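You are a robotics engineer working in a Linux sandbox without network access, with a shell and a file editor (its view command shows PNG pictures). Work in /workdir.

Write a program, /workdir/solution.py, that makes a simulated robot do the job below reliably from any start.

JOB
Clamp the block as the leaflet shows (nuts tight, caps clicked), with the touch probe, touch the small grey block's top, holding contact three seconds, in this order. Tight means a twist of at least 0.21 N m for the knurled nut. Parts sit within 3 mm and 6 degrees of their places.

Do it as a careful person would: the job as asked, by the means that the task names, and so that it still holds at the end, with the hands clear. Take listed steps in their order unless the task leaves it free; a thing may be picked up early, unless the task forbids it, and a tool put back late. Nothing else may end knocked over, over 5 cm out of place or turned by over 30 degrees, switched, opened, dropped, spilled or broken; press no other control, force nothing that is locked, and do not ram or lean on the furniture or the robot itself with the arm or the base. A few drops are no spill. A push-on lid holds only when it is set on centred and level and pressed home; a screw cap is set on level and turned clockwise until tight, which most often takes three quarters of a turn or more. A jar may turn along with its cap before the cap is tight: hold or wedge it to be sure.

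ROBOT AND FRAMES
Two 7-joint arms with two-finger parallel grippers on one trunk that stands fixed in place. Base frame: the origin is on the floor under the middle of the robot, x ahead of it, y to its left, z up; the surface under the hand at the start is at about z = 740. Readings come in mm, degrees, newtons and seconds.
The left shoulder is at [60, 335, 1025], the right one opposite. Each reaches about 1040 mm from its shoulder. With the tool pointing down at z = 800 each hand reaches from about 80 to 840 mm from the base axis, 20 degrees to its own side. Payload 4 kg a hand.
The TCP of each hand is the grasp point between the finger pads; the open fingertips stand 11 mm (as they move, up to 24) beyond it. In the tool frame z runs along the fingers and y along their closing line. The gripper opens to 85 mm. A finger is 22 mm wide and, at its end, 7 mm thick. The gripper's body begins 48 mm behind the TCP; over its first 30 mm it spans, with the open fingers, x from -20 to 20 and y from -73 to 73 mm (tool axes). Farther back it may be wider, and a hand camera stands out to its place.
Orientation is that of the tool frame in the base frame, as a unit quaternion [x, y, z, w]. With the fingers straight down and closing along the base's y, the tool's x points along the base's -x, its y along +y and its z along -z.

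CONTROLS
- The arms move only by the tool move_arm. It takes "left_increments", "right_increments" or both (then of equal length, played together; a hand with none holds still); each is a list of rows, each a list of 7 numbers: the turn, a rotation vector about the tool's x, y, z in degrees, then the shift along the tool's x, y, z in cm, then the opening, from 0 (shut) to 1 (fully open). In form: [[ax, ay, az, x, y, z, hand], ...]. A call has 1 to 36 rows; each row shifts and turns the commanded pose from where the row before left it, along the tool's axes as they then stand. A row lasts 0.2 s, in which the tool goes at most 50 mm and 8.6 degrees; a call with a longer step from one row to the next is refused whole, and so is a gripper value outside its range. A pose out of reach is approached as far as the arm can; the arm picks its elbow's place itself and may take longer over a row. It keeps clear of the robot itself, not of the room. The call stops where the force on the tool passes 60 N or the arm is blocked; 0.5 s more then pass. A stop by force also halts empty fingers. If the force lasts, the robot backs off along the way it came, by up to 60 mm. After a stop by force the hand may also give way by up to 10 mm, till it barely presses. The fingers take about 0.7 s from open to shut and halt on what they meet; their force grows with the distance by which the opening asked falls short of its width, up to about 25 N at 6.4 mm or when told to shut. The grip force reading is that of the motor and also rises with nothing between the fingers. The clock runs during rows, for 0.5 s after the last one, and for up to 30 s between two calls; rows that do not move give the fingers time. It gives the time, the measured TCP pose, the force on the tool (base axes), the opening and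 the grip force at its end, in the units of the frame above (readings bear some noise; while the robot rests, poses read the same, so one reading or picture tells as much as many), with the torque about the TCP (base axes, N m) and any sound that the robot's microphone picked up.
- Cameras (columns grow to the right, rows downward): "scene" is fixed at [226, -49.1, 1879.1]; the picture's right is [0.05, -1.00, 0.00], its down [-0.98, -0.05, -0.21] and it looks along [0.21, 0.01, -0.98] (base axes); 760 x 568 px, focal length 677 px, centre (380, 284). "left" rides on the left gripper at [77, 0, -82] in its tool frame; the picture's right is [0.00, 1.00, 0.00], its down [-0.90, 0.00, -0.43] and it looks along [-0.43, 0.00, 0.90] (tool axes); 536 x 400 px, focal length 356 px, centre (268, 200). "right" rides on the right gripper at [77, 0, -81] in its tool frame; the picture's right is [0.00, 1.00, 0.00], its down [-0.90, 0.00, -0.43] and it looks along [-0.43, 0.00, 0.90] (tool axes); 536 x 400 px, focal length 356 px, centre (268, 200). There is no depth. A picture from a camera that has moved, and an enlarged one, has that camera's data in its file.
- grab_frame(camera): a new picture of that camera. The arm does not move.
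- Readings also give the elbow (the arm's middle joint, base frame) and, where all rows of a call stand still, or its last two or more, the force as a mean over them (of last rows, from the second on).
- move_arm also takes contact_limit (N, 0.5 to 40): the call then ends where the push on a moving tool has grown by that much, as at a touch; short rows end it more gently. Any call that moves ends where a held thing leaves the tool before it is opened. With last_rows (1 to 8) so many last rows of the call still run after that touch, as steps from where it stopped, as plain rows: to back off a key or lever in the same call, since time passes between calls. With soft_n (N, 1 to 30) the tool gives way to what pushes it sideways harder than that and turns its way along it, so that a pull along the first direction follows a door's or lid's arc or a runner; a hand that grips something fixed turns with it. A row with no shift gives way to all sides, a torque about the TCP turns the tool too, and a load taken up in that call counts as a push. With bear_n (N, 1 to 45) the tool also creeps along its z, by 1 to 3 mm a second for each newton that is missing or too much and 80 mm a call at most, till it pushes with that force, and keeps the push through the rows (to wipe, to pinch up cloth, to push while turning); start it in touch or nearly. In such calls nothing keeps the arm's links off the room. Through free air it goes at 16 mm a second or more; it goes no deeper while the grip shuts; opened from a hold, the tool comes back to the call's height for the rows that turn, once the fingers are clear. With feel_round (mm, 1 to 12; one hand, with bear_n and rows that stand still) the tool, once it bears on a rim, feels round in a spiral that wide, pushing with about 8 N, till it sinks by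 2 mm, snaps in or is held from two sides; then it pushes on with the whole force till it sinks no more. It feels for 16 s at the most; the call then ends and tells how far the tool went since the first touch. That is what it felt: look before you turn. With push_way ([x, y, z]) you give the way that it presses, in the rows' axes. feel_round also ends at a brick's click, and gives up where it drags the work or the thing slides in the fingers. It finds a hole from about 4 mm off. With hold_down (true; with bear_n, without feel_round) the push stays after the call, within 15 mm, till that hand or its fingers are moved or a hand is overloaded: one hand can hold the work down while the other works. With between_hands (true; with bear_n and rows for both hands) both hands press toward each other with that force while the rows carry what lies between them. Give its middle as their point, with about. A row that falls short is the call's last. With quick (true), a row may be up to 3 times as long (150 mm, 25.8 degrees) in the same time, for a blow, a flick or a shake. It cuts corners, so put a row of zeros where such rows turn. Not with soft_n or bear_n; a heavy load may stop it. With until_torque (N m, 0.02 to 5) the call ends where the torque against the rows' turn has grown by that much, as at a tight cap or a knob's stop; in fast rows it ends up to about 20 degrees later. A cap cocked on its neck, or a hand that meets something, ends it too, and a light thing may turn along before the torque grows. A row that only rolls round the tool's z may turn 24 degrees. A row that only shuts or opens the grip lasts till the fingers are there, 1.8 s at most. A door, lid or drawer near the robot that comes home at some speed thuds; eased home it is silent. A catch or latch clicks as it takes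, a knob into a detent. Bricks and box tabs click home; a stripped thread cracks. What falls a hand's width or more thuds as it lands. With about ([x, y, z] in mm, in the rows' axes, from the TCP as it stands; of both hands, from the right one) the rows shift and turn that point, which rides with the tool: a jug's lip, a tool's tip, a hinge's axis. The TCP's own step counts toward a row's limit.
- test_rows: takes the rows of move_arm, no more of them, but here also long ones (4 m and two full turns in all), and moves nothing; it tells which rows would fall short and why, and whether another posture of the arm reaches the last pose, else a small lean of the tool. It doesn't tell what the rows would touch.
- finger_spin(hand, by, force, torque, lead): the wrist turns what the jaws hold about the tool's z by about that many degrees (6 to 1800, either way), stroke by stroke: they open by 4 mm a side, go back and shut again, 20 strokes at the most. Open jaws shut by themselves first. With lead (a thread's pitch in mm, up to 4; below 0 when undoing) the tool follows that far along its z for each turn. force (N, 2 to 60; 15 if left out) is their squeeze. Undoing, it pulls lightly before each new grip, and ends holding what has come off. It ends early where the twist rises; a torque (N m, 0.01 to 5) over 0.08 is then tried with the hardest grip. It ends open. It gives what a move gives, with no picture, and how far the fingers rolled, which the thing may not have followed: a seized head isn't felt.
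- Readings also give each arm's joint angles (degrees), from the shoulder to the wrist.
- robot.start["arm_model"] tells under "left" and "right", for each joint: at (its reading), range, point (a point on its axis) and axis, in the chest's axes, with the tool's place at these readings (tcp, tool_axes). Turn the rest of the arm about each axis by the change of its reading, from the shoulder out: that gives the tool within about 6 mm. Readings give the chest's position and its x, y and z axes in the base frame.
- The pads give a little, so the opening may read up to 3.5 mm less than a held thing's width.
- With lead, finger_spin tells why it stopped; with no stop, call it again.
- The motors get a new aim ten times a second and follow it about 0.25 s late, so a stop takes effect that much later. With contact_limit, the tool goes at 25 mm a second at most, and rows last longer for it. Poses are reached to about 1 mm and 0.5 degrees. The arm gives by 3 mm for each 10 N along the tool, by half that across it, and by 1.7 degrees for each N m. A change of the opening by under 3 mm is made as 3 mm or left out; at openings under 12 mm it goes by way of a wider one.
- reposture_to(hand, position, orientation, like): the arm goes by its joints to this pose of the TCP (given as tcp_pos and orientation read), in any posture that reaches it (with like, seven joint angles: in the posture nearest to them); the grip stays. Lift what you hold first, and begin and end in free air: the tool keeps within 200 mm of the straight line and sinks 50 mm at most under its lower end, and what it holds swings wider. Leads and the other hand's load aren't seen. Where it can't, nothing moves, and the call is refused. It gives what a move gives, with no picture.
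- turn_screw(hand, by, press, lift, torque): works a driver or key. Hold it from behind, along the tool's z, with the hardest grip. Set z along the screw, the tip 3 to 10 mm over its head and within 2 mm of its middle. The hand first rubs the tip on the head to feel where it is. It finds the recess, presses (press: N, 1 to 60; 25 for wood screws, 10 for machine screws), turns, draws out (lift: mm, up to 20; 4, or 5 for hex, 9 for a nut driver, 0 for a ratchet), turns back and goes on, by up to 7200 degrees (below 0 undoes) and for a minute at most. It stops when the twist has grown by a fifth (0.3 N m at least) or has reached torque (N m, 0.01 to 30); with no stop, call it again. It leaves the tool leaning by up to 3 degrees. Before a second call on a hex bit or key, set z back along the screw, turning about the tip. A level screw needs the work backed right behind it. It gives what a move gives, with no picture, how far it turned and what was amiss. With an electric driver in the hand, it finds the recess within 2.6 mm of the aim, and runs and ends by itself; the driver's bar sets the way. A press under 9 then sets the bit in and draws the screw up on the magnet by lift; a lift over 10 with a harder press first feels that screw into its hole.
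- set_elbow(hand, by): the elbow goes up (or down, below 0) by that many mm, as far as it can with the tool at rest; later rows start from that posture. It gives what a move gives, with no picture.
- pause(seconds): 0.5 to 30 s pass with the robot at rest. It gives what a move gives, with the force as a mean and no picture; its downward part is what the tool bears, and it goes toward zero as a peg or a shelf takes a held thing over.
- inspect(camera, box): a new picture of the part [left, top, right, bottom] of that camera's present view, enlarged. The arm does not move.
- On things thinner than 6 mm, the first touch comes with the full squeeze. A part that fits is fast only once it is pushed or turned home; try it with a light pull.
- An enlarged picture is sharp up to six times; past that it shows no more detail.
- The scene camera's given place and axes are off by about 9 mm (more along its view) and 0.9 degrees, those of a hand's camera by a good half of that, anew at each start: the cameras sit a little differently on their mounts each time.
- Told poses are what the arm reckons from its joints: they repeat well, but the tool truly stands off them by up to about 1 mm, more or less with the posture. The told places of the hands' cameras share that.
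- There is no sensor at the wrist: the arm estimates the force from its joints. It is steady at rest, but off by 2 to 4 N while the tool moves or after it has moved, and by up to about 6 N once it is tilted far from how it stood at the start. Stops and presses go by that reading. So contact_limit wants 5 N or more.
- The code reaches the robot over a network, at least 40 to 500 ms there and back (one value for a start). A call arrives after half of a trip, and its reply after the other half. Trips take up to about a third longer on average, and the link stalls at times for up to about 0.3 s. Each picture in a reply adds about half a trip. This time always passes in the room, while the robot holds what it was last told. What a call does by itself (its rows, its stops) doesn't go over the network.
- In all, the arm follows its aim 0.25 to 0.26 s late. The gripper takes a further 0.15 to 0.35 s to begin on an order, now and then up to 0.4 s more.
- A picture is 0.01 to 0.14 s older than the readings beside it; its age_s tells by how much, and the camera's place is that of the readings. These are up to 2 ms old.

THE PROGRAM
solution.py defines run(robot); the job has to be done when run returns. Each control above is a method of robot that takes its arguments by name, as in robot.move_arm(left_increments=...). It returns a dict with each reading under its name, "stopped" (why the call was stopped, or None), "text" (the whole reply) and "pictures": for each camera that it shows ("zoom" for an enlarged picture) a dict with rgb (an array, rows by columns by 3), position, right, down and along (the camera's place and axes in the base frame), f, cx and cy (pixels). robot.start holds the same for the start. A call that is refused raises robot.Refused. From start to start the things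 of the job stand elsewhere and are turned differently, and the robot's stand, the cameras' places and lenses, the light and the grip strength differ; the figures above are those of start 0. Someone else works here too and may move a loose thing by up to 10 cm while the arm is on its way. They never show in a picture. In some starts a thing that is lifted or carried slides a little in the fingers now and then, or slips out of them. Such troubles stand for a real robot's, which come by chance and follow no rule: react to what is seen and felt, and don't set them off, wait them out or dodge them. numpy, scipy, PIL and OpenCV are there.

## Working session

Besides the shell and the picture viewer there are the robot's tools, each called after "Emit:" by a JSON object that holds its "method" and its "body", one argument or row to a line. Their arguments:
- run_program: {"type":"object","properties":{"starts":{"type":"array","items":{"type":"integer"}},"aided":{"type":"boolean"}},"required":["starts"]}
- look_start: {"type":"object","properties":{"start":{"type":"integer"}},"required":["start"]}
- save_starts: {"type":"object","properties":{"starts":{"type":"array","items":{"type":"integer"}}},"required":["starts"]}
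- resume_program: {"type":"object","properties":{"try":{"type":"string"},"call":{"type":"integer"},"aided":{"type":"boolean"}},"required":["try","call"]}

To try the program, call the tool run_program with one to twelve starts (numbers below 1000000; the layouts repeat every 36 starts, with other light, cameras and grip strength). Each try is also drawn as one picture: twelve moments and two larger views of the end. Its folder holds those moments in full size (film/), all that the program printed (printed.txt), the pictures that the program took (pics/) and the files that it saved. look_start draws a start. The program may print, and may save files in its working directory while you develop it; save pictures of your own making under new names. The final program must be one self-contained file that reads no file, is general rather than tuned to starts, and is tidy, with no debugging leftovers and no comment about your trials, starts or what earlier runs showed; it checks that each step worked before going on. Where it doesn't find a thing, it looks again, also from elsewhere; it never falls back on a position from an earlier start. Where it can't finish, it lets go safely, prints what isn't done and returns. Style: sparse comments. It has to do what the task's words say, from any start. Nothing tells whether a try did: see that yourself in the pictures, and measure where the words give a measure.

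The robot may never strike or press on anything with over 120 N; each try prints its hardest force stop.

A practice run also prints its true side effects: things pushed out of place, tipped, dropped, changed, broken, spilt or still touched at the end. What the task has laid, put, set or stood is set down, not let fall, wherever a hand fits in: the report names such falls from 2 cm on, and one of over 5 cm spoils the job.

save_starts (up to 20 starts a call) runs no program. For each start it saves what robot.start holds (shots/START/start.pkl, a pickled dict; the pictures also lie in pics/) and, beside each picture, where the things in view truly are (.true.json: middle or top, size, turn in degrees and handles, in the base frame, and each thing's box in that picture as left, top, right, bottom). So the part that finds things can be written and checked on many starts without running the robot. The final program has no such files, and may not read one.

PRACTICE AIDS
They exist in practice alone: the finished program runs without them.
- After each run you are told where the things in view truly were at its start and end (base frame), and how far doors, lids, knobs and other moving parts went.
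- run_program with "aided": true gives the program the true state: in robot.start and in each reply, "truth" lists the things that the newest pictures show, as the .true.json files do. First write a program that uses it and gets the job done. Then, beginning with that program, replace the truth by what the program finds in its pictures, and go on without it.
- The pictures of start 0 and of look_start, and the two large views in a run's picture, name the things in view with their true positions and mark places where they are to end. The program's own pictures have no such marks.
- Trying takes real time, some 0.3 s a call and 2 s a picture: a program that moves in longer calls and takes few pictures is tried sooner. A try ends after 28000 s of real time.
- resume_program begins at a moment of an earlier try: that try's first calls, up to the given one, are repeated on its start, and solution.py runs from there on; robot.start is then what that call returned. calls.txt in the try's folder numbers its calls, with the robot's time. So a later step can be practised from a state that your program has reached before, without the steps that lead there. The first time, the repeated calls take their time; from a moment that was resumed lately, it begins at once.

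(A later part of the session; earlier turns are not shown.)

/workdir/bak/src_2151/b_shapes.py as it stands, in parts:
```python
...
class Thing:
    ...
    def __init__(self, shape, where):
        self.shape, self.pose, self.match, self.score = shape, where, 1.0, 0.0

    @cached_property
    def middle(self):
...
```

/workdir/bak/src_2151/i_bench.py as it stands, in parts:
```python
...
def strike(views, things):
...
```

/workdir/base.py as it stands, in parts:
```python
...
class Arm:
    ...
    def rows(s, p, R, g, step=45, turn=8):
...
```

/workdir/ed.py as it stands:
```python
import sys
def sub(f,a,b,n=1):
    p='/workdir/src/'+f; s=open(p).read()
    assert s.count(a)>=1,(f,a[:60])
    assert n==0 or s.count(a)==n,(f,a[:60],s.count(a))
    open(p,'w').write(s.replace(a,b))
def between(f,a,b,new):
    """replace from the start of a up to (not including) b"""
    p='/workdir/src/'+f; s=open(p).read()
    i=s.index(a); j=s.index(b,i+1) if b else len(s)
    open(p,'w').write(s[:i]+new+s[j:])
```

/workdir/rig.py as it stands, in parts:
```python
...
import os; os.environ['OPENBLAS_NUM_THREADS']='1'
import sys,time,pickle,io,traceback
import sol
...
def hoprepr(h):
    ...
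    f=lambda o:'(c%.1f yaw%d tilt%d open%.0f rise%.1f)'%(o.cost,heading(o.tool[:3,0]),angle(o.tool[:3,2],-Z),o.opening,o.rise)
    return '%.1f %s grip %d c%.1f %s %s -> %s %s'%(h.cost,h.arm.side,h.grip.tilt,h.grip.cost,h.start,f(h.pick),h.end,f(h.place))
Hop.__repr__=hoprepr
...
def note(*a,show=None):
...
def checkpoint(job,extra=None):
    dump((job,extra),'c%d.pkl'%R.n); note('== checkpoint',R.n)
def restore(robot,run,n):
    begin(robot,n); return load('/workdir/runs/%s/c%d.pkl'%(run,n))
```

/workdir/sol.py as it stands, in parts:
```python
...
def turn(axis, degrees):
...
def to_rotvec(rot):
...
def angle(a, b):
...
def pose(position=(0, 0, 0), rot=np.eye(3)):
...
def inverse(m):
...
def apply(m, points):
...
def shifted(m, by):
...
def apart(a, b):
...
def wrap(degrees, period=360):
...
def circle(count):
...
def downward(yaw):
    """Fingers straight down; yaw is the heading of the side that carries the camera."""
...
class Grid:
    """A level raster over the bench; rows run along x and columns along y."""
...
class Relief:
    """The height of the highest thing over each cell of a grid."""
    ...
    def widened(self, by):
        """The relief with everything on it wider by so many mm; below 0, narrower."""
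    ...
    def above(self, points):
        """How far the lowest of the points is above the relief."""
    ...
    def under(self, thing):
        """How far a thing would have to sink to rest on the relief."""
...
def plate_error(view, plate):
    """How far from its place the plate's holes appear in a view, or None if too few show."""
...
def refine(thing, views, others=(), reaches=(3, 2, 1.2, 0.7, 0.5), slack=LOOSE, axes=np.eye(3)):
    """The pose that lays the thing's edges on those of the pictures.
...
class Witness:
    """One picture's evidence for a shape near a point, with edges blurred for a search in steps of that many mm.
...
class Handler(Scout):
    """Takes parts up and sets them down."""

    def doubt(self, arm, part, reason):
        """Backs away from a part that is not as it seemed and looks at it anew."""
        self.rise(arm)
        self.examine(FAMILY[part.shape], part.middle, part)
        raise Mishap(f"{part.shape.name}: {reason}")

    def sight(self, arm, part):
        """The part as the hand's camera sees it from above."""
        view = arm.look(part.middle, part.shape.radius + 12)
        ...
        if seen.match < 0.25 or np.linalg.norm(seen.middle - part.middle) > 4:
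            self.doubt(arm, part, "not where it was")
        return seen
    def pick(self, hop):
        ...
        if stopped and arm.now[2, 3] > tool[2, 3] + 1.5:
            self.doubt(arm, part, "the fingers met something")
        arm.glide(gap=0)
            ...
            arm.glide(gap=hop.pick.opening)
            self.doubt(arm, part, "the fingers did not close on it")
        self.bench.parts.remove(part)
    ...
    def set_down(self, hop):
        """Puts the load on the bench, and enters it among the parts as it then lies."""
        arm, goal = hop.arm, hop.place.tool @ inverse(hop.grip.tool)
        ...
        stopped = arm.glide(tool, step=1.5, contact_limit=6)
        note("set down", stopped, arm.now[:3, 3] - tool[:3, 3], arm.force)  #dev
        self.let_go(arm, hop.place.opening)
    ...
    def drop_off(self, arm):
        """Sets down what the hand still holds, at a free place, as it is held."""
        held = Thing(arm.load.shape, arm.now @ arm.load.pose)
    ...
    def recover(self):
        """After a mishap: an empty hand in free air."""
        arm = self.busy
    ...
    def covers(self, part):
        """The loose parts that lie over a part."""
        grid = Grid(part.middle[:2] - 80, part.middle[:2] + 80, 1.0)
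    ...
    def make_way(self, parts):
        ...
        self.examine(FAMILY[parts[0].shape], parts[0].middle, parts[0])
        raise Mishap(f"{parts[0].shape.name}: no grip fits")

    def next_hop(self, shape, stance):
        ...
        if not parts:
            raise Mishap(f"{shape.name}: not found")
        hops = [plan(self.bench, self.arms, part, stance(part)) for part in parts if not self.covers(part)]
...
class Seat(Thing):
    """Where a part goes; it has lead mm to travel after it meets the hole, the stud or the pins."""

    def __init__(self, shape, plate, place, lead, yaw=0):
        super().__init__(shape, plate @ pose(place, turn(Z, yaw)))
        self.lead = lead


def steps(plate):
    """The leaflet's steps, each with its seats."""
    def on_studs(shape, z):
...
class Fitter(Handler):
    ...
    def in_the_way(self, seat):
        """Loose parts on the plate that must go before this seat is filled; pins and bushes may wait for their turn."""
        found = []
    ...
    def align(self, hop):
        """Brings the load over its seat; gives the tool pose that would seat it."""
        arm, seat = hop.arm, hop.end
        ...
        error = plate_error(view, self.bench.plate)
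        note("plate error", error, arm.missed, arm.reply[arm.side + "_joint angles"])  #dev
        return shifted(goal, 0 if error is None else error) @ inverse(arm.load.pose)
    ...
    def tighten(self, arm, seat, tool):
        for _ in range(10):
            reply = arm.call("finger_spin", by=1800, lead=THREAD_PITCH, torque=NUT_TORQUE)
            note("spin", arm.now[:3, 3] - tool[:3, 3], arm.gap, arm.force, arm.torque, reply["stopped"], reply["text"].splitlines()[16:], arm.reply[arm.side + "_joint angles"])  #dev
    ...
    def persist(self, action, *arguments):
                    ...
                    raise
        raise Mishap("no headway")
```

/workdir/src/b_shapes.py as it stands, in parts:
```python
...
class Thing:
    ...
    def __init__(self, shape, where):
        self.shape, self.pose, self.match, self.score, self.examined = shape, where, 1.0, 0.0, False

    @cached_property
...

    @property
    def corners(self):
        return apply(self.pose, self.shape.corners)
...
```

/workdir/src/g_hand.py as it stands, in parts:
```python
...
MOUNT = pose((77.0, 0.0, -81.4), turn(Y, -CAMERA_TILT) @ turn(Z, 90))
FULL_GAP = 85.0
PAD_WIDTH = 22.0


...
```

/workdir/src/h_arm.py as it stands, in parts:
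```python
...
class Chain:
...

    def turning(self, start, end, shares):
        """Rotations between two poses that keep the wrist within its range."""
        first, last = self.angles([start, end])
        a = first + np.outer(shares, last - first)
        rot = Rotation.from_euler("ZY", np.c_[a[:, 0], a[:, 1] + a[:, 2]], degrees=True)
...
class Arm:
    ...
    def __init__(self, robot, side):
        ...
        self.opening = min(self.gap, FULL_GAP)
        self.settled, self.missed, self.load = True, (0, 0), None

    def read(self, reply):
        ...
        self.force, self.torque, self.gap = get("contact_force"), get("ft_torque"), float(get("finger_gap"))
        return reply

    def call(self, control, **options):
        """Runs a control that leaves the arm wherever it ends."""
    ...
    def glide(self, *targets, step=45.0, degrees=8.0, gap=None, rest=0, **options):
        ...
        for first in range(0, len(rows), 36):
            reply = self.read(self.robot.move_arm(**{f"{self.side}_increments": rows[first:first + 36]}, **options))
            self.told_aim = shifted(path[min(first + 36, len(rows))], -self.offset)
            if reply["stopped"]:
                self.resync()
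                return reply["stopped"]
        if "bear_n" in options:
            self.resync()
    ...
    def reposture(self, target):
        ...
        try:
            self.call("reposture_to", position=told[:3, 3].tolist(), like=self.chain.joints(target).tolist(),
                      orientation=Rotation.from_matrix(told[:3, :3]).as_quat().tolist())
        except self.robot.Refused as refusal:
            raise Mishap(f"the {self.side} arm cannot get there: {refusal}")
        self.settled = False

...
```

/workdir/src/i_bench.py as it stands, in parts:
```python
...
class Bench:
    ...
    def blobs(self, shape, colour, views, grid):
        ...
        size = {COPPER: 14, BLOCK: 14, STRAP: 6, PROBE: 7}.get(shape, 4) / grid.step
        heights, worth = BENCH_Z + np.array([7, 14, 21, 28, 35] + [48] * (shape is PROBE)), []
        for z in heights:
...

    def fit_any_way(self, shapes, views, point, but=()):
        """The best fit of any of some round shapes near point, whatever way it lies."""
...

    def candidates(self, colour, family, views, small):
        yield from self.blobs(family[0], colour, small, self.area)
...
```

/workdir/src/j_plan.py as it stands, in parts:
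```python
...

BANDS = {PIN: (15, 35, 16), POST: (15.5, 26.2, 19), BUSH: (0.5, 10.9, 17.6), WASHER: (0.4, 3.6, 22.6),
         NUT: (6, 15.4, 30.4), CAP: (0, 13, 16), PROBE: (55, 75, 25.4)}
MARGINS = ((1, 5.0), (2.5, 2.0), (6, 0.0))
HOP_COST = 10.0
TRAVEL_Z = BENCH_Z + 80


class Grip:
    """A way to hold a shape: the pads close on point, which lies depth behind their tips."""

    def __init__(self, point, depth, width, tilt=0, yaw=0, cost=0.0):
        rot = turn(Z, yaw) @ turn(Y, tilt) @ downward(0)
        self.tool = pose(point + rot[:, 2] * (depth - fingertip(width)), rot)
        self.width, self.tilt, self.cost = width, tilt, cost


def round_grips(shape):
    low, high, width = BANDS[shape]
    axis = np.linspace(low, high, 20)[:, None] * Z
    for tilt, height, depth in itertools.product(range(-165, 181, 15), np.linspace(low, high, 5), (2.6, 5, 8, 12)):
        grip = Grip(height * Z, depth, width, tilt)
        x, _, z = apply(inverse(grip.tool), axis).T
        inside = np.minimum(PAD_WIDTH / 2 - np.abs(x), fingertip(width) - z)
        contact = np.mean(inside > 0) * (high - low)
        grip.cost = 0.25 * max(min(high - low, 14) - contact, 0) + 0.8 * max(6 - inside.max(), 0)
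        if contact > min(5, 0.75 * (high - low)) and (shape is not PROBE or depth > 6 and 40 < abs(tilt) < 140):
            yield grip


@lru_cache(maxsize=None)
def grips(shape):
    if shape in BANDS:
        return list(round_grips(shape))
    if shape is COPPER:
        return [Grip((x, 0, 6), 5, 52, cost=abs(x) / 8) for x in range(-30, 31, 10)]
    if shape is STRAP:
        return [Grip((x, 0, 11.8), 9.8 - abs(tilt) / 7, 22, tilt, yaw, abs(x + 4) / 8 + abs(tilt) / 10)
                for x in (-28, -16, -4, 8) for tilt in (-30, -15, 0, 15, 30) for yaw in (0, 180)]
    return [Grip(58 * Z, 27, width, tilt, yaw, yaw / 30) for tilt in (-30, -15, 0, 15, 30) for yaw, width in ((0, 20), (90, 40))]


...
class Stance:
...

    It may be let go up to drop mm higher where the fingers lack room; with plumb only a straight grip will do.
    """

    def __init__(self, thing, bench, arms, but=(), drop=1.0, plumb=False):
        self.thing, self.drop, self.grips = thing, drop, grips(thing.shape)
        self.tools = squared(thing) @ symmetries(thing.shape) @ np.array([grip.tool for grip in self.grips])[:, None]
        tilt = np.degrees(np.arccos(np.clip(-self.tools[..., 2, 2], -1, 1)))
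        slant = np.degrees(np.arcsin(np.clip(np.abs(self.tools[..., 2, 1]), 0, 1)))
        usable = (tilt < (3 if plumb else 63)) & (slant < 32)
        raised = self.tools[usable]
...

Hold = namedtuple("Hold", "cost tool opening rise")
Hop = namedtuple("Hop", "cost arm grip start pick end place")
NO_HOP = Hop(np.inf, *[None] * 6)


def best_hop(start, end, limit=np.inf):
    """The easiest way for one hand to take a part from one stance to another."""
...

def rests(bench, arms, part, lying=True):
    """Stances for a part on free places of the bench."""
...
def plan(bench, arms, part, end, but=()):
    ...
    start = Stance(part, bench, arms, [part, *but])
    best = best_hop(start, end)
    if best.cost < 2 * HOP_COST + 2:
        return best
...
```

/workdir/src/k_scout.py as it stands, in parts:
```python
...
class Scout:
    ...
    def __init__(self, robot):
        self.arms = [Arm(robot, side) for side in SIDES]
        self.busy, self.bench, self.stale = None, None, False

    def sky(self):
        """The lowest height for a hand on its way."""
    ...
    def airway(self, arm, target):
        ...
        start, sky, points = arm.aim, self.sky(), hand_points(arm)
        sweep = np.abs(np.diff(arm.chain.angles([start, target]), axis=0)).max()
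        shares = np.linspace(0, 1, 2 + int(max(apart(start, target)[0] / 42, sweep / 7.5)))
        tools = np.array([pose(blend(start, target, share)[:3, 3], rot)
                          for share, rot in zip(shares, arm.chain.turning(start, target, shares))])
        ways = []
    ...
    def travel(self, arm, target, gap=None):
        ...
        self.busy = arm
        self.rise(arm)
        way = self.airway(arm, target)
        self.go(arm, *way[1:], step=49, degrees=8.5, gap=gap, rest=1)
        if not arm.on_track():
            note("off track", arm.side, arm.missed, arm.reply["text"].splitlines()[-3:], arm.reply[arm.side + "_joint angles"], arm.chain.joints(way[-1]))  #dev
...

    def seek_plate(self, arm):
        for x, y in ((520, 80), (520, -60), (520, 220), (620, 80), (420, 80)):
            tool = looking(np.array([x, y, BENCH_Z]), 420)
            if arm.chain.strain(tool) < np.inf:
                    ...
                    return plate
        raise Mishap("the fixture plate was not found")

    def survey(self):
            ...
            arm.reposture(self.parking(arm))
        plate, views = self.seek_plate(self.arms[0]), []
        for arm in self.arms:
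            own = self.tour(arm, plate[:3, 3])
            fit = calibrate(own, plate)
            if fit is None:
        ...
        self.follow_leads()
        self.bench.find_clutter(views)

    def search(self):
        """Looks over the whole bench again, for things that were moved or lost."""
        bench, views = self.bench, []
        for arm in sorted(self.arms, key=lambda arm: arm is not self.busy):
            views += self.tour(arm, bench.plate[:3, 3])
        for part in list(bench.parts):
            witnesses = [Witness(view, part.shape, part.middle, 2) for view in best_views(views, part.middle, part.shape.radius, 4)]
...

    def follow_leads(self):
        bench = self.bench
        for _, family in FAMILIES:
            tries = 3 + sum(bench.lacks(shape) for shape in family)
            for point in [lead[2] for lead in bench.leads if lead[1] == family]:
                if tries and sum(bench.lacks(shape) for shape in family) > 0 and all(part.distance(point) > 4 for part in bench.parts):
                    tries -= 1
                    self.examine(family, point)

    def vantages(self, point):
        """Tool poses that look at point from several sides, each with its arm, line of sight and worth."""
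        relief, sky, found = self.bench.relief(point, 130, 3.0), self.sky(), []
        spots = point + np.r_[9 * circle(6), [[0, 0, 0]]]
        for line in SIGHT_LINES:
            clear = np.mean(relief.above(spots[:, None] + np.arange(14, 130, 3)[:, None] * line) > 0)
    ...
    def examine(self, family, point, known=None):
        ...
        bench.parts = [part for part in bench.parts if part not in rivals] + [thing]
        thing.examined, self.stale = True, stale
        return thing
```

```bash
cd /workdir; python3 - <<'E'
from ed import *
# ---- arm
sub('h_arm.py','''    def turning(self, start, end, shares):
        """Rotations between two poses that keep the wrist within its range."""
        first, last = self.angles([start, end])
''','''    @staticmethod
    def turning(first, last, shares):
        """The tool's rotations on the way between two sets of angles."""
''')
sub('h_arm.py','''        self.settled, self.missed, self.load = True, (0, 0), None
''','''        self.settled, self.missed, self.load, self.heard = True, (0, 0), None, ""
''')
between('h_arm.py','        return reply\n\n    def call','    @property\n    def offset','''
    def send(self, control, **options):
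        """Runs a control; returns why it was stopped, or None."""
        try:
            self.read(getattr(self.robot, control)(**options))
        except self.robot.Refused as refusal:
            raise Mishap(f"{control} was refused: {refusal}")
        self.heard += "".join(line for line in self.reply["text"].splitlines() if line.startswith("heard"))
        return self.reply["stopped"]

    def call(self, control, **options):
        """Runs a control that leaves the arm wherever it ends."""
        stopped = self.send(control, hand=self.side, **options)
        self.resync()
        return stopped

    def bearing(self, seconds):
        """The mean upward force on the tool over a time at rest."""
        self.send("pause", seconds=seconds)
        return self.force[2]

    def angles(self):
        """The chain's angles, with the wrist's roll counted as far as it is truly wound."""
        angles, roll = self.chain.angles(self.aim)[0], self.reply[f"{self.side}_joint angles"][6] * self.chain.signs[5]
        return np.r_[angles[:5], roll + wrap(angles[5] - roll)]

''')
sub('h_arm.py','''            reply = self.read(self.robot.move_arm(**{f"{self.side}_increments": rows[first:first + 36]}, **options))
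            self.told_aim = shifted(path[min(first + 36, len(rows))], -self.offset)
            if reply["stopped"]:
                self.resync()
                return reply["stopped"]
''','''            stopped = self.send("move_arm", **{f"{self.side}_increments": rows[first:first + 36]}, **options)
            self.told_aim = shifted(path[min(first + 36, len(rows))], -self.offset)
            if self.load and (self.gap < EMPTY_GAP or "left the tool" in (stopped or "")):
                self.resync()
                raise Mishap(f"{self.load.shape.name}: slipped out of the hand")
            if stopped:
                self.resync()
                return stopped
''')
between('h_arm.py','        try:\n            self.call("reposture_to"','        self.settled = False','''        self.call("reposture_to", position=told[:3, 3].tolist(), like=self.chain.joints(target).tolist(),
                  orientation=Rotation.from_matrix(told[:3, :3]).as_quat().tolist())
''')
sub('g_hand.py','FULL_GAP = 85.0\n','FULL_GAP = 85.0\nEMPTY_GAP = 3.0\n')

# ---- plans
between('j_plan.py','BANDS =','@lru_cache(maxsize=None)\ndef symmetries','''BANDS = {PIN: (15, 35, 16), POST: (15.5, 26.2, 19), BUSH: (0.5, 10.9, 17.6), WASHER: (0.4, 3.6, 22.6),
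         NUT: (6, 15.4, 30.4), CAP: (0, 13, 16), PROBE: (48, 72, 25.4)}
MARGINS = ((1, 5.0), (2.5, 2.0), (6, 0.0))
HOP_COST = 10.0
TRAVEL_Z = BENCH_Z + 80

Grip = namedtuple("Grip", "tool width cost firm", defaults=[0.0, True])
Hold = namedtuple("Hold", "cost tool opening rise")
Hop = namedtuple("Hop", "cost arm grip start pick end place")
NO_HOP = Hop(np.inf, *[None] * 6)


def grip_at(point, depth, width, tilt=0, yaw=0, cost=0.0):
    """A way to hold a shape: the pads close on point, which lies depth behind their tips."""
    rot = turn(Z, yaw) @ turn(Y, tilt) @ downward(0)
    return Grip(pose(point + rot[:, 2] * (depth - fingertip(width)), rot), width, cost)


def round_grips(shape):
    low, high, width = BANDS[shape]
    axis = np.linspace(low, high, 20)[:, None] * Z
    for tilt, height, depth in itertools.product(range(-165, 181, 15), np.linspace(low, high, 5), (2.6, 5, 8, 12)):
        grip = grip_at(height * Z, depth, width, tilt)
        x, _, z = apply(inverse(grip.tool), axis).T
        inside = np.minimum(PAD_WIDTH / 2 - np.abs(x), fingertip(width) - z)
        contact = np.mean(inside > 0) * (high - low)
        if shape is PROBE and (depth < 8 or np.abs(apply(inverse(grip.tool), shape.pieces[-1].corners)[:, 0]).min() < 23):
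            continue
        if contact > min(5, 0.75 * (high - low)):
            yield grip._replace(cost=0.25 * max(min(high - low, 14) - contact, 0) + 1.3 * max(6 - inside.max(), 0))


@lru_cache(maxsize=None)
def grips(shape):
    if shape in BANDS:
        return list(round_grips(shape))
    if shape is COPPER:
        return [grip_at((x, 0, 6), 5, 52, cost=abs(x) / 8) for x in range(-30, 31, 10)]
    if shape is STRAP:
        return [grip_at((x, 0, 11.8), 9.8 - abs(tilt) / 7, 22, tilt, yaw, abs(x + 4) / 8 + abs(tilt) / 10)
                for x in (-28, -16, -4, 8) for tilt in (-30, -15, 0, 15, 30) for yaw in (0, 180)]
    return [grip_at(58 * Z, 27, width, tilt, yaw, yaw / 30) for tilt in (-30, -15, 0, 15, 30) for yaw, width in ((0, 20), (90, 40))]


def pinches(part):
    """Ways to take a part between the pads as it happens to lie, whatever it does when they close."""
    corners, found = part.corners - part.middle, []
    for yaw, tilt, depth in itertools.product(range(0, 360, 10), (0, -20, 20, -40, 40), (0, 3, 6)):
        across = turn(Z, yaw) @ Y
        low, high = (corners @ across).min(), (corners @ across).max()
        if high - low < 70:
            grip = grip_at(part.middle + across * (low + high) / 2, depth, round(high - low), tilt, yaw)
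            found.append(Grip(inverse(part.pose) @ grip.tool, grip.width, grip.width / 3 + 6 - depth, False))
    return found


''')
sub('j_plan.py','''Hold = namedtuple("Hold", "cost tool opening rise")
Hop = namedtuple("Hop", "cost arm grip start pick end place")
NO_HOP = Hop(np.inf, *[None] * 6)


def best_hop''','''def best_hop''')
sub('j_plan.py','''    It may be let go up to drop mm higher where the fingers lack room; with plumb only a straight grip will do.
    """

    def __init__(self, thing, bench, arms, but=(), drop=1.0, plumb=False):
        self.thing, self.drop, self.grips = thing, drop, grips(thing.shape)
        self.tools = squared(thing) @ symmetries(thing.shape) @ np.array([grip.tool for grip in self.grips])[:, None]
''','''    It may be let go up to drop mm higher where the fingers lack room; with plumb only a straight grip will do.
    ways gives grips and poses of the part in place of its shape's own grips and symmetries.
    """

    def __init__(self, thing, bench, arms, but=(), drop=1.0, plumb=False, ways=None):
        self.thing, self.drop = thing, drop
        self.grips, poses = ways or (grips(thing.shape), squared(thing) @ symmetries(thing.shape))
        self.tools = poses @ np.array([grip.tool for grip in self.grips])[:, None]
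''')
between('j_plan.py','def rests(','    best = best_hop(start, end)\n    if best.cost','''def rests(bench, arms, part):
    """Stances for a part on free places of the bench."""
    shape = part.shape
    ways = [turn(Z, yaw) for yaw in range(0, 360 // shape.turns, 45)] if shape.turns else [np.eye(3)]
    if shape in BANDS:
        ways = ways[:shape is not PROBE] + [turn(Z, yaw) @ turn(Y, 90) for yaw in range(0, 360, 45)] * (shape is not WASHER)
    return [Stance(resting(shape, spot, rot), bench, arms, [part], 1.0 if shape is PIN or shape.turns else 5.0)
            for spot in bench.free_spots(part) for rot in ways]


def rests_as_held(bench, arms, part, ways):
    """Stances for a part on free places of the bench, tilted as it is, for the given grips."""
    stances = []
    for spot in bench.free_spots(part):
        things = [resting(part.shape, spot, turn(Z, yaw) @ part.pose[:3, :3]) for yaw in range(0, 360, 30)]
        stances.append(Stance(things[0], bench, arms, [part], 15.0, ways=(ways, np.array([thing.pose for thing in things]))))
    return stances


def goal(hop):
    """The pose in which a hop leaves its part."""
    return hop.place.tool @ inverse(hop.pick.tool) @ hop.start.pose


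def cheapest(hops):
    return min(hops, key=lambda hop: hop.cost, default=NO_HOP)


def plan(bench, arms, part, end):
    """The first hop of the easiest way to bring a part to a stance, with the cost of the whole way."""
    start = Stance(part, bench, arms, [part])
''')

# ---- scout
sub('k_scout.py','''        sweep = np.abs(np.diff(arm.chain.angles([start, target]), axis=0)).max()
        shares = np.linspace(0, 1, 2 + int(max(apart(start, target)[0] / 42, sweep / 7.5)))
''','''        first, last = arm.angles(), arm.chain.angles(target)[0]
        shares = np.linspace(0, 1, 2 + int(max(apart(start, target)[0] / 42, np.abs(last - first).max() / 7.5)))
''')
sub('k_scout.py','arm.chain.turning(start, target, shares)','arm.chain.turning(first, last, shares)')
sub('k_scout.py','''        self.busy, self.bench, self.stale = None, None, False
''','''        self.busy, self.bench, self.stale = None, None, False
        self.detours, self.duds = itertools.cycle([np.zeros(3), *45 * circle(5)[[0, 2, 4, 1, 3]]]), []
''')
sub('k_scout.py','''        plate, views = self.seek_plate(self.arms[0]), []
        for arm in self.arms:
            own = self.tour(arm, plate[:3, 3])
''','''        detour, views = next(self.detours), []
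        plate = self.seek_plate(self.arms[0], detour)
        for arm in self.arms:
            own = self.tour(arm, plate[:3, 3] + detour)
''')
sub('k_scout.py','def seek_plate(self, arm):','def seek_plate(self, arm, detour):')
sub('k_scout.py','looking(np.array([x, y, BENCH_Z]), 420)','looking(detour + (x, y, BENCH_Z), 420)')
sub('k_scout.py','''        self.bench.find_clutter(views)
''','''        self.bench.find_clutter(views)
        return True
''')
sub('k_scout.py','''        bench, views = self.bench, []
        for arm in sorted(self.arms, key=lambda arm: arm is not self.busy):
            views += self.tour(arm, bench.plate[:3, 3])
''','''        bench, detour, views = self.bench, next(self.detours), []
        for arm in sorted(self.arms, key=lambda arm: arm is not self.busy):
            views += self.tour(arm, bench.plate[:3, 3] + detour)
''')
between('k_scout.py','    def follow_leads','    def vantages','''    def follow_leads(self):
        """Examines the likeliest places for what is missing; those that were in vain before come last."""
        bench = self.bench
        for _, family in FAMILIES:
            tries = 3 + sum(bench.lacks(shape) for shape in family)
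            points = [lead[2] for lead in bench.leads if lead[1] == family]
            points.sort(key=lambda point: sum(kind == family and np.linalg.norm((point - dud)[:2]) < 12 for kind, dud in self.duds))
            for point in points:
                if tries and sum(bench.lacks(shape) for shape in family) > 0 and all(part.distance(point) > 4 for part in bench.parts):
                    tries -= 1
                    if not self.examine(family, point):
                        self.duds.append((family, point))

''')
between('i_bench.py','    def fit_any_way','    def candidates','''    def fit_any_way(self, family, views, point):
        """The best fit of any of some round shapes near point, whatever way it lies."""
        ground, others, fits = self.ground(point), self.around(point, 60), []
        small = [view.around(point, 45, 1.0) for view in views]
        blobs = self.blobs(family[0], COLOUR[family], small, Grid(point[:2] - 30, point[:2] + 33, 3.0))
        seeds = [seed for seed, _ in blobs if np.linalg.norm(seed - point) > 5
                 and all(part.distance(seed) > 3 for part in self.parts + self.built)]
        for seed in [point] + seeds[:2]:
            if all(fit.match < 0.55 for fit in fits):
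                fits += [polish(scan(shape, views, seed, attitudes(shape), (4, 4, 6), 2.0), views, 4, ground, others) for shape in family]
        return max(fits, key=lambda thing: thing.score)

''')
sub('i_bench.py','''SURE =''','''COLOUR = {family: colour for colour, family in FAMILIES}
SURE =''')
sub('i_bench.py','''[7, 14, 21, 28, 35] + [48] * (shape is PROBE))''','''[7, 14, 21, 28, 35] + [42, 49] * (shape is PROBE or bool(self.built)))''')
E
cat > src/l_hands.py <<'E'


# ---------------------------------------------------------------- handling parts

class Handler(Scout):
    """Takes parts up and sets them down."""

    def doubt(self, arm, part, reason):
        """Backs away from a part that is not as it seemed and looks at it anew."""
        self.rise(arm)
        self.examine(FAMILY[part.shape], part.middle, part)
        raise Mishap(f"{part.shape.name}: {reason}")

    def sight(self, arm, part):
        """The part as the hand's camera sees it from above."""
        view = arm.look(part.middle, part.shape.radius + 12)
        self.bench.mark_furniture(view)
        others = self.bench.around(part.middle, 60, [part])
        seen = refine(part, [view], others, slack=(5, 5, 0, 0, 0, 5 if part.shape.turns or part.tilt > 10 else 0))
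        judge(seen, [Witness(view, part.shape, seen.middle, 2)], others)
        note("sight", seen, seen.middle - part.middle, show=([view], [seen], part.middle, part.shape.radius + 10))  #dev
        if np.linalg.norm(seen.middle - part.middle) > 4 or seen.match < 0.25:
            if part.doubted < 2:
                self.doubt(arm, part, "not where it was")
            return part
        return seen

    def grasp(self, hop):
        arm, part, grip = hop.arm, hop.start, hop.grip
        self.travel(arm, hop.pick.tool, hop.pick.opening)
        seen = self.sight(arm, part)
        ideal = seen.pose @ inverse(part.pose) @ hop.pick.tool
        tool = shifted(ideal, hop.pick.rise * Z)
        over = max(seen.corners[:, 2].max() - apply(tool, finger_points(grip.width))[:, 2].min(), 0)
        self.go(arm, shifted(tool, (over + 6) * Z), step=25, rest=1)
        stopped = arm.glide(shifted(tool, -1.2 * (part.shape is WASHER) * Z), step=4, contact_limit=9)
        note("down", stopped, arm.now[:3, 3] - tool[:3, 3], arm.force)  #dev
        if stopped and arm.now[2, 3] > tool[2, 3] + 1.5:
            self.doubt(arm, part, "the fingers met something")
        arm.glide(gap=0)
        note("shut", arm.gap, grip.width, arm.now[:3, 3] - tool[:3, 3], arm.force)  #dev
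        if not (grip.width - 4 if grip.firm else EMPTY_GAP) < arm.gap < grip.width + 2:
            arm.glide(gap=hop.pick.opening)
            self.doubt(arm, part, "the fingers did not close on it")
        self.bench.parts.remove(part)
        arm.load = Thing(part.shape, shifted(inverse(ideal) @ seen.pose, apply(inverse(arm.now), ideal[:3, 3]) * (1, 0, 1)))

    def pick(self, hop):
        note("hop", hop)  #dev
        self.grasp(hop)
        self.go(hop.arm, shifted(hop.arm.aim, 20 * Z), step=6)

    def check_load(self, arm):
        """Measures how the part sits between the pads, where it may have slid; False if it cannot be made out."""
        shape, axes = arm.load.shape, arm.now[:3, :3]
        held = Thing(shape, arm.now @ arm.load.pose)
        view = arm.look(held.middle, shape.radius + 14)
        witness = Witness(view, shape, held.middle, 25, shaded=True)
        seen = judge(refine(held, [view], slack=(1.5, 0.4, 0.7, 0.3, 1.0, 0.3), axes=axes), [witness])
        rough = Witness(view, shape, held.middle, 25, 1.5, shaded=True)
        slides = np.arange(2, 24, 1.0)[:, None] * -Z
        guesses = [pose(held.middle + slide, turn(axes[:, 1], lean)) @ shifted(held.pose, -held.middle)
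                   for slide in [0 * Z, *slides] for lean in ((0, -8, 8, -16, 16) if shape.turns else (0,))]
        slid = Thing(shape, max(guesses, key=lambda where: rough.verdict(where, ())[0]))
        slid = judge(refine(slid, [view], slack=(1.0, 0.4, 4, 0.3, 3.0, 0.3), axes=axes), [witness])
        best = slid if slid.score > seen.score + 0.15 * abs(seen.score) else seen
        load = Thing(shape, inverse(arm.now) @ best.pose)
        note("load", round(seen.match, 2), round(slid.match, 2), load.middle - arm.load.middle, to_rotvec(load.pose[:3, :3] @ arm.load.pose[:3, :3].T), arm.gap, show=([view], [best], held.middle, held.shape.radius + 12))  #dev
        if best.match > 0.25:
            arm.load = load
        return best.match > 0.25

    def let_go(self, arm, opening):
        arm.load = None
        arm.glide(gap=opening)
        self.go(arm, shifted(arm.aim, 15 * Z), step=6)
        self.rise(arm)

    def set_down(self, hop):
        """Puts the load on the bench, and enters it among the parts as it then lies."""
        arm, part = hop.arm, Thing(hop.start.shape, goal(hop))
        self.travel(arm, hop.place.tool)
        known = self.check_load(arm) and hop.grip.firm
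        tool = part.pose @ inverse(arm.load.pose) if known else hop.place.tool
        tool = shifted(tool, max(hop.place.tool[2, 3] + hop.place.rise - tool[2, 3], -0.8) * Z)
        self.go(arm, shifted(tool, (10 if known else 30) * Z), step=25, rest=1)
        stopped = arm.glide(tool, step=1.5, contact_limit=6)
        note("set down", stopped, arm.now[:3, 3] - tool[:3, 3], arm.force)  #dev
        early = stopped and arm.now[2, 3] > tool[2, 3] + 3
        self.bench.parts.append(part)
        self.let_go(arm, hop.place.opening)
        if not known or early or part.tilt > 10 or hop.place.rise > 2:
            self.examine(FAMILY[part.shape], part.middle, part)

    def drop_off(self, arm):
        """Sets down what the hand still holds, at a free place, as it is held."""
        held = Thing(arm.load.shape, arm.now @ arm.load.pose)
        grip = Grip(inverse(arm.load.pose), round(arm.gap), firm=False)
        holds = [rest.hold(arm, 0) for rest in rests_as_held(self.bench, [arm], held, [grip])]
        place = min(holds, key=lambda hold: hold.cost)
        if place.cost == np.inf:
            spot = self.bench.free_spots(held)[0]
            tool = resting(held.shape, spot, held.pose[:3, :3]).pose @ grip.tool
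            rise = max(BENCH_Z + 1 - apply(tool, hand_points(arm, grip.width))[:, 2].min(), 0)
            place = Hold(0, tool, grip.width + 10, rise)
        self.set_down(Hop(0, arm, grip, held, Hold(0, arm.now, 0, 0), None, place))

    def recover(self):
        """After a mishap: an empty hand in free air."""
        arm = self.busy
        if arm and arm.load:
            arm.bearing(1.0)
            if arm.gap < EMPTY_GAP:
                arm.load, self.stale = None, True
        if arm:
            self.rise(arm)
        if arm and arm.load:
            self.drop_off(arm)

    def move(self, hop):
        self.pick(hop)
        self.set_down(hop)

    def covers(self, part):
        """The loose parts that lie over a part."""
        grid = Grid(part.middle[:2] - 80, part.middle[:2] + 80, 1.0)
        return [other for other in self.bench.around(part.middle, part.shape.radius, [part]) if other in self.bench.parts
                and other.middle[2] > part.middle[2] and Relief([other], grid).widened(-1.5).under(part) < -3]

    def hop_aside(self, part, but=()):
        """The best hop to a free place of the bench, upright if that can be."""
        start = Stance(part, self.bench, self.arms, [part, *but])
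        hops = [best_hop(start, rest) for rest in rests(self.bench, self.arms, part)]
        return cheapest(hop._replace(cost=hop.cost + 5 * (hop.end.tilt > 10)) for hop in hops if hop.arm)

    def pinch_aside(self, part):
        ways = pinches(part)
        if not ways:
            return NO_HOP
        start = Stance(part, self.bench, self.arms, [part], ways=(ways, part.pose[None]))
        return cheapest(best_hop(start, rest) for rest in rests_as_held(self.bench, self.arms, part, ways))

    def ways_aside(self, part):
        """Hops that bring a part to a free place or make way for that, the best first."""
        for cover in self.covers(part):
            yield from self.ways_aside(cover)
        if self.covers(part):
            return
        yield self.hop_aside(part)
        near = [other for other in self.bench.around(part.middle, 50, [part]) if other in self.bench.parts and not self.covers(other)]
        near.sort(key=lambda other: other.distance(part.middle))
        if near and self.hop_aside(part, near).arm:
            yield from map(self.hop_aside, near)
        yield self.pinch_aside(part)
        yield from map(self.hop_aside, near)
        yield from map(self.pinch_aside, near)

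    def put_aside(self, parts):
        """One move toward having one of the parts on a free place of the bench."""
        for part in parts:
            for hop in self.ways_aside(part):
                if hop.arm:
                    return self.move(hop)
        self.examine(FAMILY[parts[0].shape], parts[0].middle, parts[0])
        raise Mishap(f"{parts[0].shape.name}: no grip fits")

    def loose(self, shape):
        """The loose parts of a shape; looks for them if none is known."""
        if not any(part.shape is shape for part in self.bench.parts):
            self.search()
        parts = [part for part in self.bench.parts if part.shape is shape]
        if not parts:
            raise Mishap(f"{shape.name}: not found")
        return parts

    def last_hop(self, parts, end, **options):
        """The hop that brings one of the parts to end; where it takes more than one, makes the first and returns None."""
        hops = [plan(self.bench, self.arms, part, Stance(end, self.bench, self.arms, [part], **options))
                for part in parts if not self.covers(part)]
        hop = cheapest(hop._replace(cost=hop.cost + 2 * (hop.arm is not self.busy)) for hop in hops if hop.arm)
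        if hop.end is end:
            return hop
        if hop.arm:
            self.move(hop)
        else:
            self.put_aside(parts)
        return None
E
cat > src/m_job.py <<'E'


# ---------------------------------------------------------------- the job

THREAD_PITCH = 1.25
THREAD_LENGTH = 7.0
NUT_TORQUE = 0.35
CAP_BORE = 9.8
TOUCH_FORCE = 6.0
TOUCH_SECONDS = 4.0
DROPS = {PIN: 8.0, POST: 8.0, WASHER: 6.0}


class Seat(Thing):
    """Where a part goes; it has lead mm to travel after it meets the hole, the stud or the pins."""

    def __init__(self, shape, plate, place, lead, yaw=0):
        super().__init__(shape, plate @ pose(place, turn(Z, yaw)))
        self.lead = lead

    def takes(self, part):
        """Whether a part is in this seat or has begun to go in."""
        off = part.middle - self.middle
        return (part.shape is self.shape and np.linalg.norm(off[:2]) < 2.2 and -2.5 < off[2] < self.lead - 2
                and turned(self.shape, part.pose, self.pose) < (3.5 if self.shape.turns else 10))

    def holds(self, part):
        return self.takes(part) and part.middle[2] < self.middle[2] + 1.8


def leaflet(plate):
    """The leaflet's steps, each with its seats."""
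    def on_studs(shape, z):
        return [Seat(shape, plate, (0, 2 * PITCH * way, z), STUD_HEIGHT - z, -90 * way) for way in (1, -1)]
    base = COPPER.height + 6
    washer = base + STRAP.height
    return [[Seat(PIN, plate, (x, y, -STEM_LENGTH), STEM_LENGTH) for x in (PITCH, -PITCH) for y in (PITCH, -PITCH)],
            on_studs(BUSH, 0),
            [Seat(COPPER, plate, (0, 0, 0), PIN.height - STEM_LENGTH, 90)],
            [Seat(BLOCK, plate, (0, 0, COPPER.height), PIN.height - STEM_LENGTH - COPPER.height, 90)],
            [Seat(POST, plate, (0, 3 * PITCH * way, -STEM_LENGTH), STEM_LENGTH) for way in (1, -1)],
            on_studs(STRAP, base), on_studs(WASHER, washer), on_studs(NUT, washer + WASHER.height),
            on_studs(CAP, STUD_HEIGHT - CAP_BORE)]


class Fitter(Handler):
    """Builds the fixture and probes the block."""

    def __init__(self, robot):
        super().__init__(robot)
        self.touched, self.probe_home = False, None

    @cached_property
    def steps(self):
        return leaflet(self.bench.plate)

    def open_steps(self):
        steps = [[seat for seat in step if seat not in self.bench.built] for step in self.steps]
        return [step for step in steps if step]

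    def in_the_way(self, seat):
        """Loose parts on the plate that must go before this seat is filled; pins and bushes may wait for their turn."""
        found = []
        for part in self.bench.parts:
            corners = apply(inverse(self.bench.plate), part.corners)
            on_plate = np.any((np.abs(corners[:, :2]) < (88, 123)).all(1))
            waits = part.shape in (PIN, BUSH) and np.linalg.norm((part.middle - seat.middle)[:2]) > 14 + part.shape.radius
            if on_plate and not waits:
                found.append(part)
        return sorted(found, key=lambda part: part.shape is seat.shape)

    def align(self, hop):
        """Brings the load over its seat; gives the tool pose that would seat it."""
        arm, seat = hop.arm, hop.end
        self.go(arm, shifted(goal(hop) @ inverse(arm.load.pose), (seat.lead + 20) * Z), step=25, rest=1)
        self.check_load(arm)
        view = arm.look()
        note("built", [(thing.shape.name[-4:], round(float(judge(Thing(thing.shape, thing.pose), [Witness(view, thing.shape, thing.middle, 2)], self.bench.around(thing.middle, 60, [thing])).match), 2)) for thing in self.bench.built])  #dev
        strike([view], self.bench.around(seat.middle, 200, self.bench.furniture[:1]) + [Thing(seat.shape, arm.now @ arm.load.pose)])
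        error = plate_error(view, self.bench.plate)
        note("plate error", error)  #dev
        return shifted(goal(hop), 0 if error is None else error) @ inverse(arm.load.pose)

    def feed(self, arm, tool, lead, rise):
        """Lowers the load to rise mm over its seat, or till it is stopped; tells how far short it is."""
        for height, step, limit in ((lead - 4, 1.4, 7), (rise + 3, 3, 9), (rise or -1.5, 1, 7)):
            if tool[2, 3] + height < arm.aim[2, 3]:
                stopped = arm.glide(shifted(tool, height * Z), step=step, contact_limit=limit)
                note("feed", stopped, arm.now[:3, 3] - tool[:3, 3], arm.force)  #dev
                if stopped:
                    break
        return arm.now[2, 3] - tool[2, 3] - rise

    def insert(self, hop):
        """Puts the load into its seat, by feel if it catches; gives the tool pose at which it is home."""
        arm, seat = hop.arm, hop.end
        play = {NUT: THREAD_LENGTH, CAP: 2}.get(seat.shape, 0) + 2.5
        for attempt in range(3):
            tool = self.align(hop)
            rise = max(hop.place.tool[2, 3] + hop.place.rise - tool[2, 3], 0) * (hop.place.rise > 0)
            self.go(arm, shifted(tool, (seat.lead + 5) * Z), step=6, rest=1)
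            short = self.feed(arm, tool, seat.lead, rise)
            if short > play and attempt:
                arm.glide(rest=4, bear_n=10, feel_round=3, push_way=(-Z @ arm.now[:3, :3]).tolist())
                note("felt", arm.now[:3, 3] - tool[:3, 3], arm.force, arm.reply["text"].splitlines()[-3:])  #dev
                tool = shifted(tool, (arm.now - tool)[:3, 3] * (1, 1, 0))
                short = self.feed(arm, tool, seat.lead, rise)
            if short < play:
                return tool
        raise Mishap(f"{seat.shape.name}: does not go in")

    def tighten(self, arm, tool):
        """Runs the nut down till the twist is reached."""
        arm.load = None
        for _ in range(6):
            stopped = arm.call("finger_spin", by=1800, lead=THREAD_PITCH, torque=NUT_TORQUE)
            note("spin", arm.now[:3, 3] - tool[:3, 3], arm.gap, arm.force, arm.torque, stopped, arm.reply["text"].splitlines()[-4:])  #dev
            arm.opening = arm.gap
            if "torque asked" in (stopped or ""):
                return True
            self.go(arm, pose(tool[:3, 3] + 2 * Z, arm.aim[:3, :3]), step=2)
        return False

    def click(self, arm):
        """Presses the cap harder and harder till it is heard to snap on."""
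        for force in (12, 20, 28):
            if "snap" not in arm.heard:
                arm.glide(rest=8, bear_n=force)
                note("press", arm.now[:3, 3], arm.force)  #dev
        return "snap" in arm.heard

    def finish(self, hop, tool):
        """Fastens a nut or a cap, lets go and looks whether the part sits right."""
        arm, seat = hop.arm, hop.end
        fast = self.tighten(arm, tool) if seat.shape is NUT else seat.shape is not CAP or self.click(arm) or seat.tried
        seat.tried = True
        self.let_go(arm, max(hop.place.opening, arm.gap))
        view = arm.look(seat.middle, seat.shape.radius + 12)
        others = self.bench.around(seat.middle, 60)
        seen = refine(seat, [view], others, slack=(0.6, 0.6, 3, 0, 0, 3))
        judge(seen, [Witness(view, seat.shape, seen.middle, 2)], others)
        note("confirm", seen, seen.middle - seat.middle, fast, show=([view], [seen], seat.middle, seat.shape.radius + 10))  #dev
        if not (fast and seen.match > 0.3 and seat.holds(seen)):
            seen = self.examine(FAMILY[seat.shape], seat.middle, seat)
            if not (fast and seen and seat.holds(seen)):
                raise Mishap(f"{seat.shape.name}: not home")
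            self.bench.parts.remove(seen)
        self.bench.built.append(seat)

    def settle(self, seat, part):
        """Finishes a part that is found on its stud or in its hole."""
        if seat.holds(part) and seat.shape not in (NUT, CAP):
            self.bench.parts.remove(part)
            self.bench.built.append(seat)
            return
        stance = Stance(seat, self.bench, self.arms, [part], plumb=True)
        hop = best_hop(stance, stance)
        if not hop.arm:
            self.put_aside([part])
            return
        off = part.middle - seat.middle
        self.grasp(hop._replace(start=part, pick=hop.pick._replace(tool=shifted(hop.pick.tool, off))))
        tool = shifted(hop.arm.now, -off[2] * Z)
        hop.arm.heard = ""
        if self.feed(hop.arm, tool, seat.lead, 0) > 2.5 and seat.shape not in (NUT, CAP):
            raise Mishap(f"{seat.shape.name}: stuck")
        self.finish(hop, tool)

    def fill(self, seat):
        """One move toward filling an empty seat."""
        found = self.in_the_way(seat)
        if len(found) > 1 or found and found[0].shape is not seat.shape:
            self.put_aside(found[:1])
            return
        hop = self.last_hop(found or self.loose(seat.shape), seat, drop=DROPS.get(seat.shape, 1.0),
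                            plumb=seat.shape in (BUSH, WASHER, NUT, CAP))
        if hop:
            self.pick(hop)
            self.travel(hop.arm, hop.place.tool)
            hop.arm.heard = ""
            self.finish(hop, self.insert(hop))

    def build(self):
        """One move toward the leaflet's next step; True once all are done."""
        for step in self.open_steps()[:1]:
            begun = [(seat, part) for seat in step for part in self.bench.parts if seat.takes(part)]
            if begun:
                self.settle(*begun[0])
            elif any(part.shape is step[0].shape for part in self.bench.parts):
                self.fill(step[0])
            else:
                self.loose(step[0].shape)
        return not self.open_steps()

    def hold_contact(self, arm, tool):
        """Lowers the probe's tip onto the block and keeps it there; False if the contact did not last."""
        self.go(arm, shifted(tool, 12 * Z), step=6, rest=1)
        arm.glide(shifted(tool, 6 * Z), step=1.5, contact_limit=6)
        free = arm.bearing(1.0)
        stopped = arm.glide(shifted(tool, -5 * Z), step=1, contact_limit=6)
        note("touch", stopped, arm.now[:3, 3] - tool[:3, 3], free, arm.force)  #dev
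        if abs(arm.now[2, 3] - tool[2, 3]) > 4:
            return False
        for _ in range(8):
            if arm.bearing(0.5) > free + TOUCH_FORCE:
                forces = [arm.bearing(TOUCH_SECONDS / 4) for _ in range(4)]
                note("held", arm.now[:3, 3] - tool[:3, 3], free, forces, show=([arm.look()], [Thing(PROBE, arm.now @ arm.load.pose)], None, 0))  #dev
                return min(forces) > free + 0.6 * TOUCH_FORCE and arm.gap > EMPTY_GAP
            self.go(arm, shifted(arm.aim, -0.6 * Z))
        return False

    def probe(self):
        """One move toward touching the block's top; True once that is done."""
        if self.touched:
            return True
        parts = self.loose(PROBE)
        self.probe_home = self.probe_home or parts[0]
        hop = self.last_hop(parts, Seat(PROBE, self.bench.plate, (0, 0, COPPER.height + BLOCK.height), 5))
        if hop:
            self.pick(hop)
            self.travel(hop.arm, hop.place.tool)
            self.touched = any(self.hold_contact(hop.arm, self.align(hop)) for _ in range(3))
            self.go(hop.arm, shifted(hop.arm.aim, 15 * Z), step=5)
            self.set_down(hop._replace(place=hop.pick))
        return self.touched

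    def put_back(self):
        """One move toward having the probe where it lay; True once it is there."""
        part, home = self.loose(PROBE)[0], self.probe_home
        if np.linalg.norm(part.middle - home.middle) < 25 and angle(part.pose[:3, 2], home.pose[:3, 2]) < 18:
            return True
        hop = self.last_hop([part], home, drop=3.0)
        if hop:
            self.move(hop)
        return False

    def persist(self, action):
        """Repeats an action until it says that it is done, for as long as the work gets on."""
        moves, mishaps, built, last = 0, 0, 0, "no headway"
        while moves < 30 and mishaps < 9:
            try:
                if mishaps:
                    self.recover()
                if self.stale:
                    self.search()
                if action():
                    return
            except (Mishap, ValueError, IndexError) as mishap:
                note("MISHAP", mishap, "" if isinstance(mishap, Mishap) else __import__("traceback").format_exc())  #dev
                mishaps, last = mishaps + 1, mishap
            moves += 1
            if self.bench and len(self.bench.built) > built:
                moves, mishaps, built = 0, 0, len(self.bench.built)
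                checkpoint(self)  #dev
        raise Mishap(last)

    def withdraw(self):
        """Sets down what a hand still holds and takes the hands away from the work."""
        for _ in range(3):
            try:
                self.recover()
                if self.busy:
                    self.park(self.busy)
                return
            except (Mishap, ValueError, IndexError) as mishap:
                print(f"While taking the hands away: {mishap}")

    def not_done(self):
        steps = [f"{len(step)} x {step[0].shape.name}" for step in self.open_steps()] if self.bench else ["the fixture"]
        return steps + ["the touch with the probe"] * (not self.touched) or ["putting the probe back"]


def run(robot):
    fitter = Fitter(robot)
    try:
        for action in (fitter.survey, fitter.build, fitter.probe, fitter.put_back):
            fitter.persist(action)
            checkpoint(fitter)  #dev
    except Mishap as mishap:
        print(f"Not done: {', '.join(fitter.not_done())} ({mishap})")
    fitter.withdraw()
E
python3 - <<'E'
import sys; sys.path.insert(0,'/workdir')
from ed import *
sub('b_shapes.py','''        self.shape, self.pose, self.match, self.score, self.examined = shape, where, 1.0, 0.0, False
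''','''        self.shape, self.pose, self.match, self.score = shape, where, 1.0, 0.0
        self.examined, self.doubted = False, 0
''')
sub('m_job.py','        self.lead = lead\n','        self.lead, self.tried = lead, False\n')
sub('k_scout.py','''        thing.examined, self.stale = True, stale
''','''        thing.examined, self.stale = True, stale
        if known and np.linalg.norm(thing.middle - known.middle) < 3:
            thing.doubted = known.doubted
''')
sub('l_hands.py','''        self.rise(arm)
        self.examine(FAMILY[part.shape], part.middle, part)
        raise''','''        self.rise(arm)
        part.doubted += 1
        self.examine(FAMILY[part.shape], part.middle, part)
        raise''')
E
cd /workdir; python3 - <<'E'
s=open('rig.py').read()
s=s.replace("h.grip.tilt,","angle(h.grip.tool[:3,2],-Z),").replace("def restore(","sol.checkpoint=checkpoint\ndef restore(")
open('rig.py','w').write(s)
E
python3 build.py; cat t18.py | cut -c1-220
```

```text
from rig import *
import data
st=int(sys.argv[1])
V,P_,T=data.load(st); B=Bench(P_,V); B.find_clutter(V)
class Rb: start=pickle.load(open(f'shots/{st}/start.pkl','rb'))
job=Fitter(Rb); job.bench=B
for a in job.arms: a.told=a.told_aim=job.parking(a)
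t=time.time(); job.sky(); print('sky',time.time()-t)
t=time.time(); print(len(job.vantages(B.parts[3].middle)),time.time()-t)
t=time.time(); print(len(job.airway(job.arms[0],pose((600,0,780),downward(90)))),time.time()-t)
print([len(grips(s)) for s in STOCK],len(BODY_POINTS),len(finger_points(16)))
B.parts=[p for p in B.parts if not(abs(p.middle[0]-P_[0,3])<95 and abs(p.middle[1]-P_[1,3])<130)]
for step in steps(P_):
    for seat in step:
        t=time.time()
        end = Stance(seat, B, job.arms, drop=7.0 * (seat.shape in (PIN, POST, BUSH)) + 1, plumb=seat.shape in (BUSH, WASHER, NUT, CAP))
        hs=[plan(B,job.arms,p,end) for p in B.parts if p.shape is seat.shape]
        if hs:
            h=min(hs,key=lambda h:h.cost); print('%.1fs'%(time.time()-t),h)
            if h.arm: B.parts.remove(h.start)
        B.built.append(seat)
```

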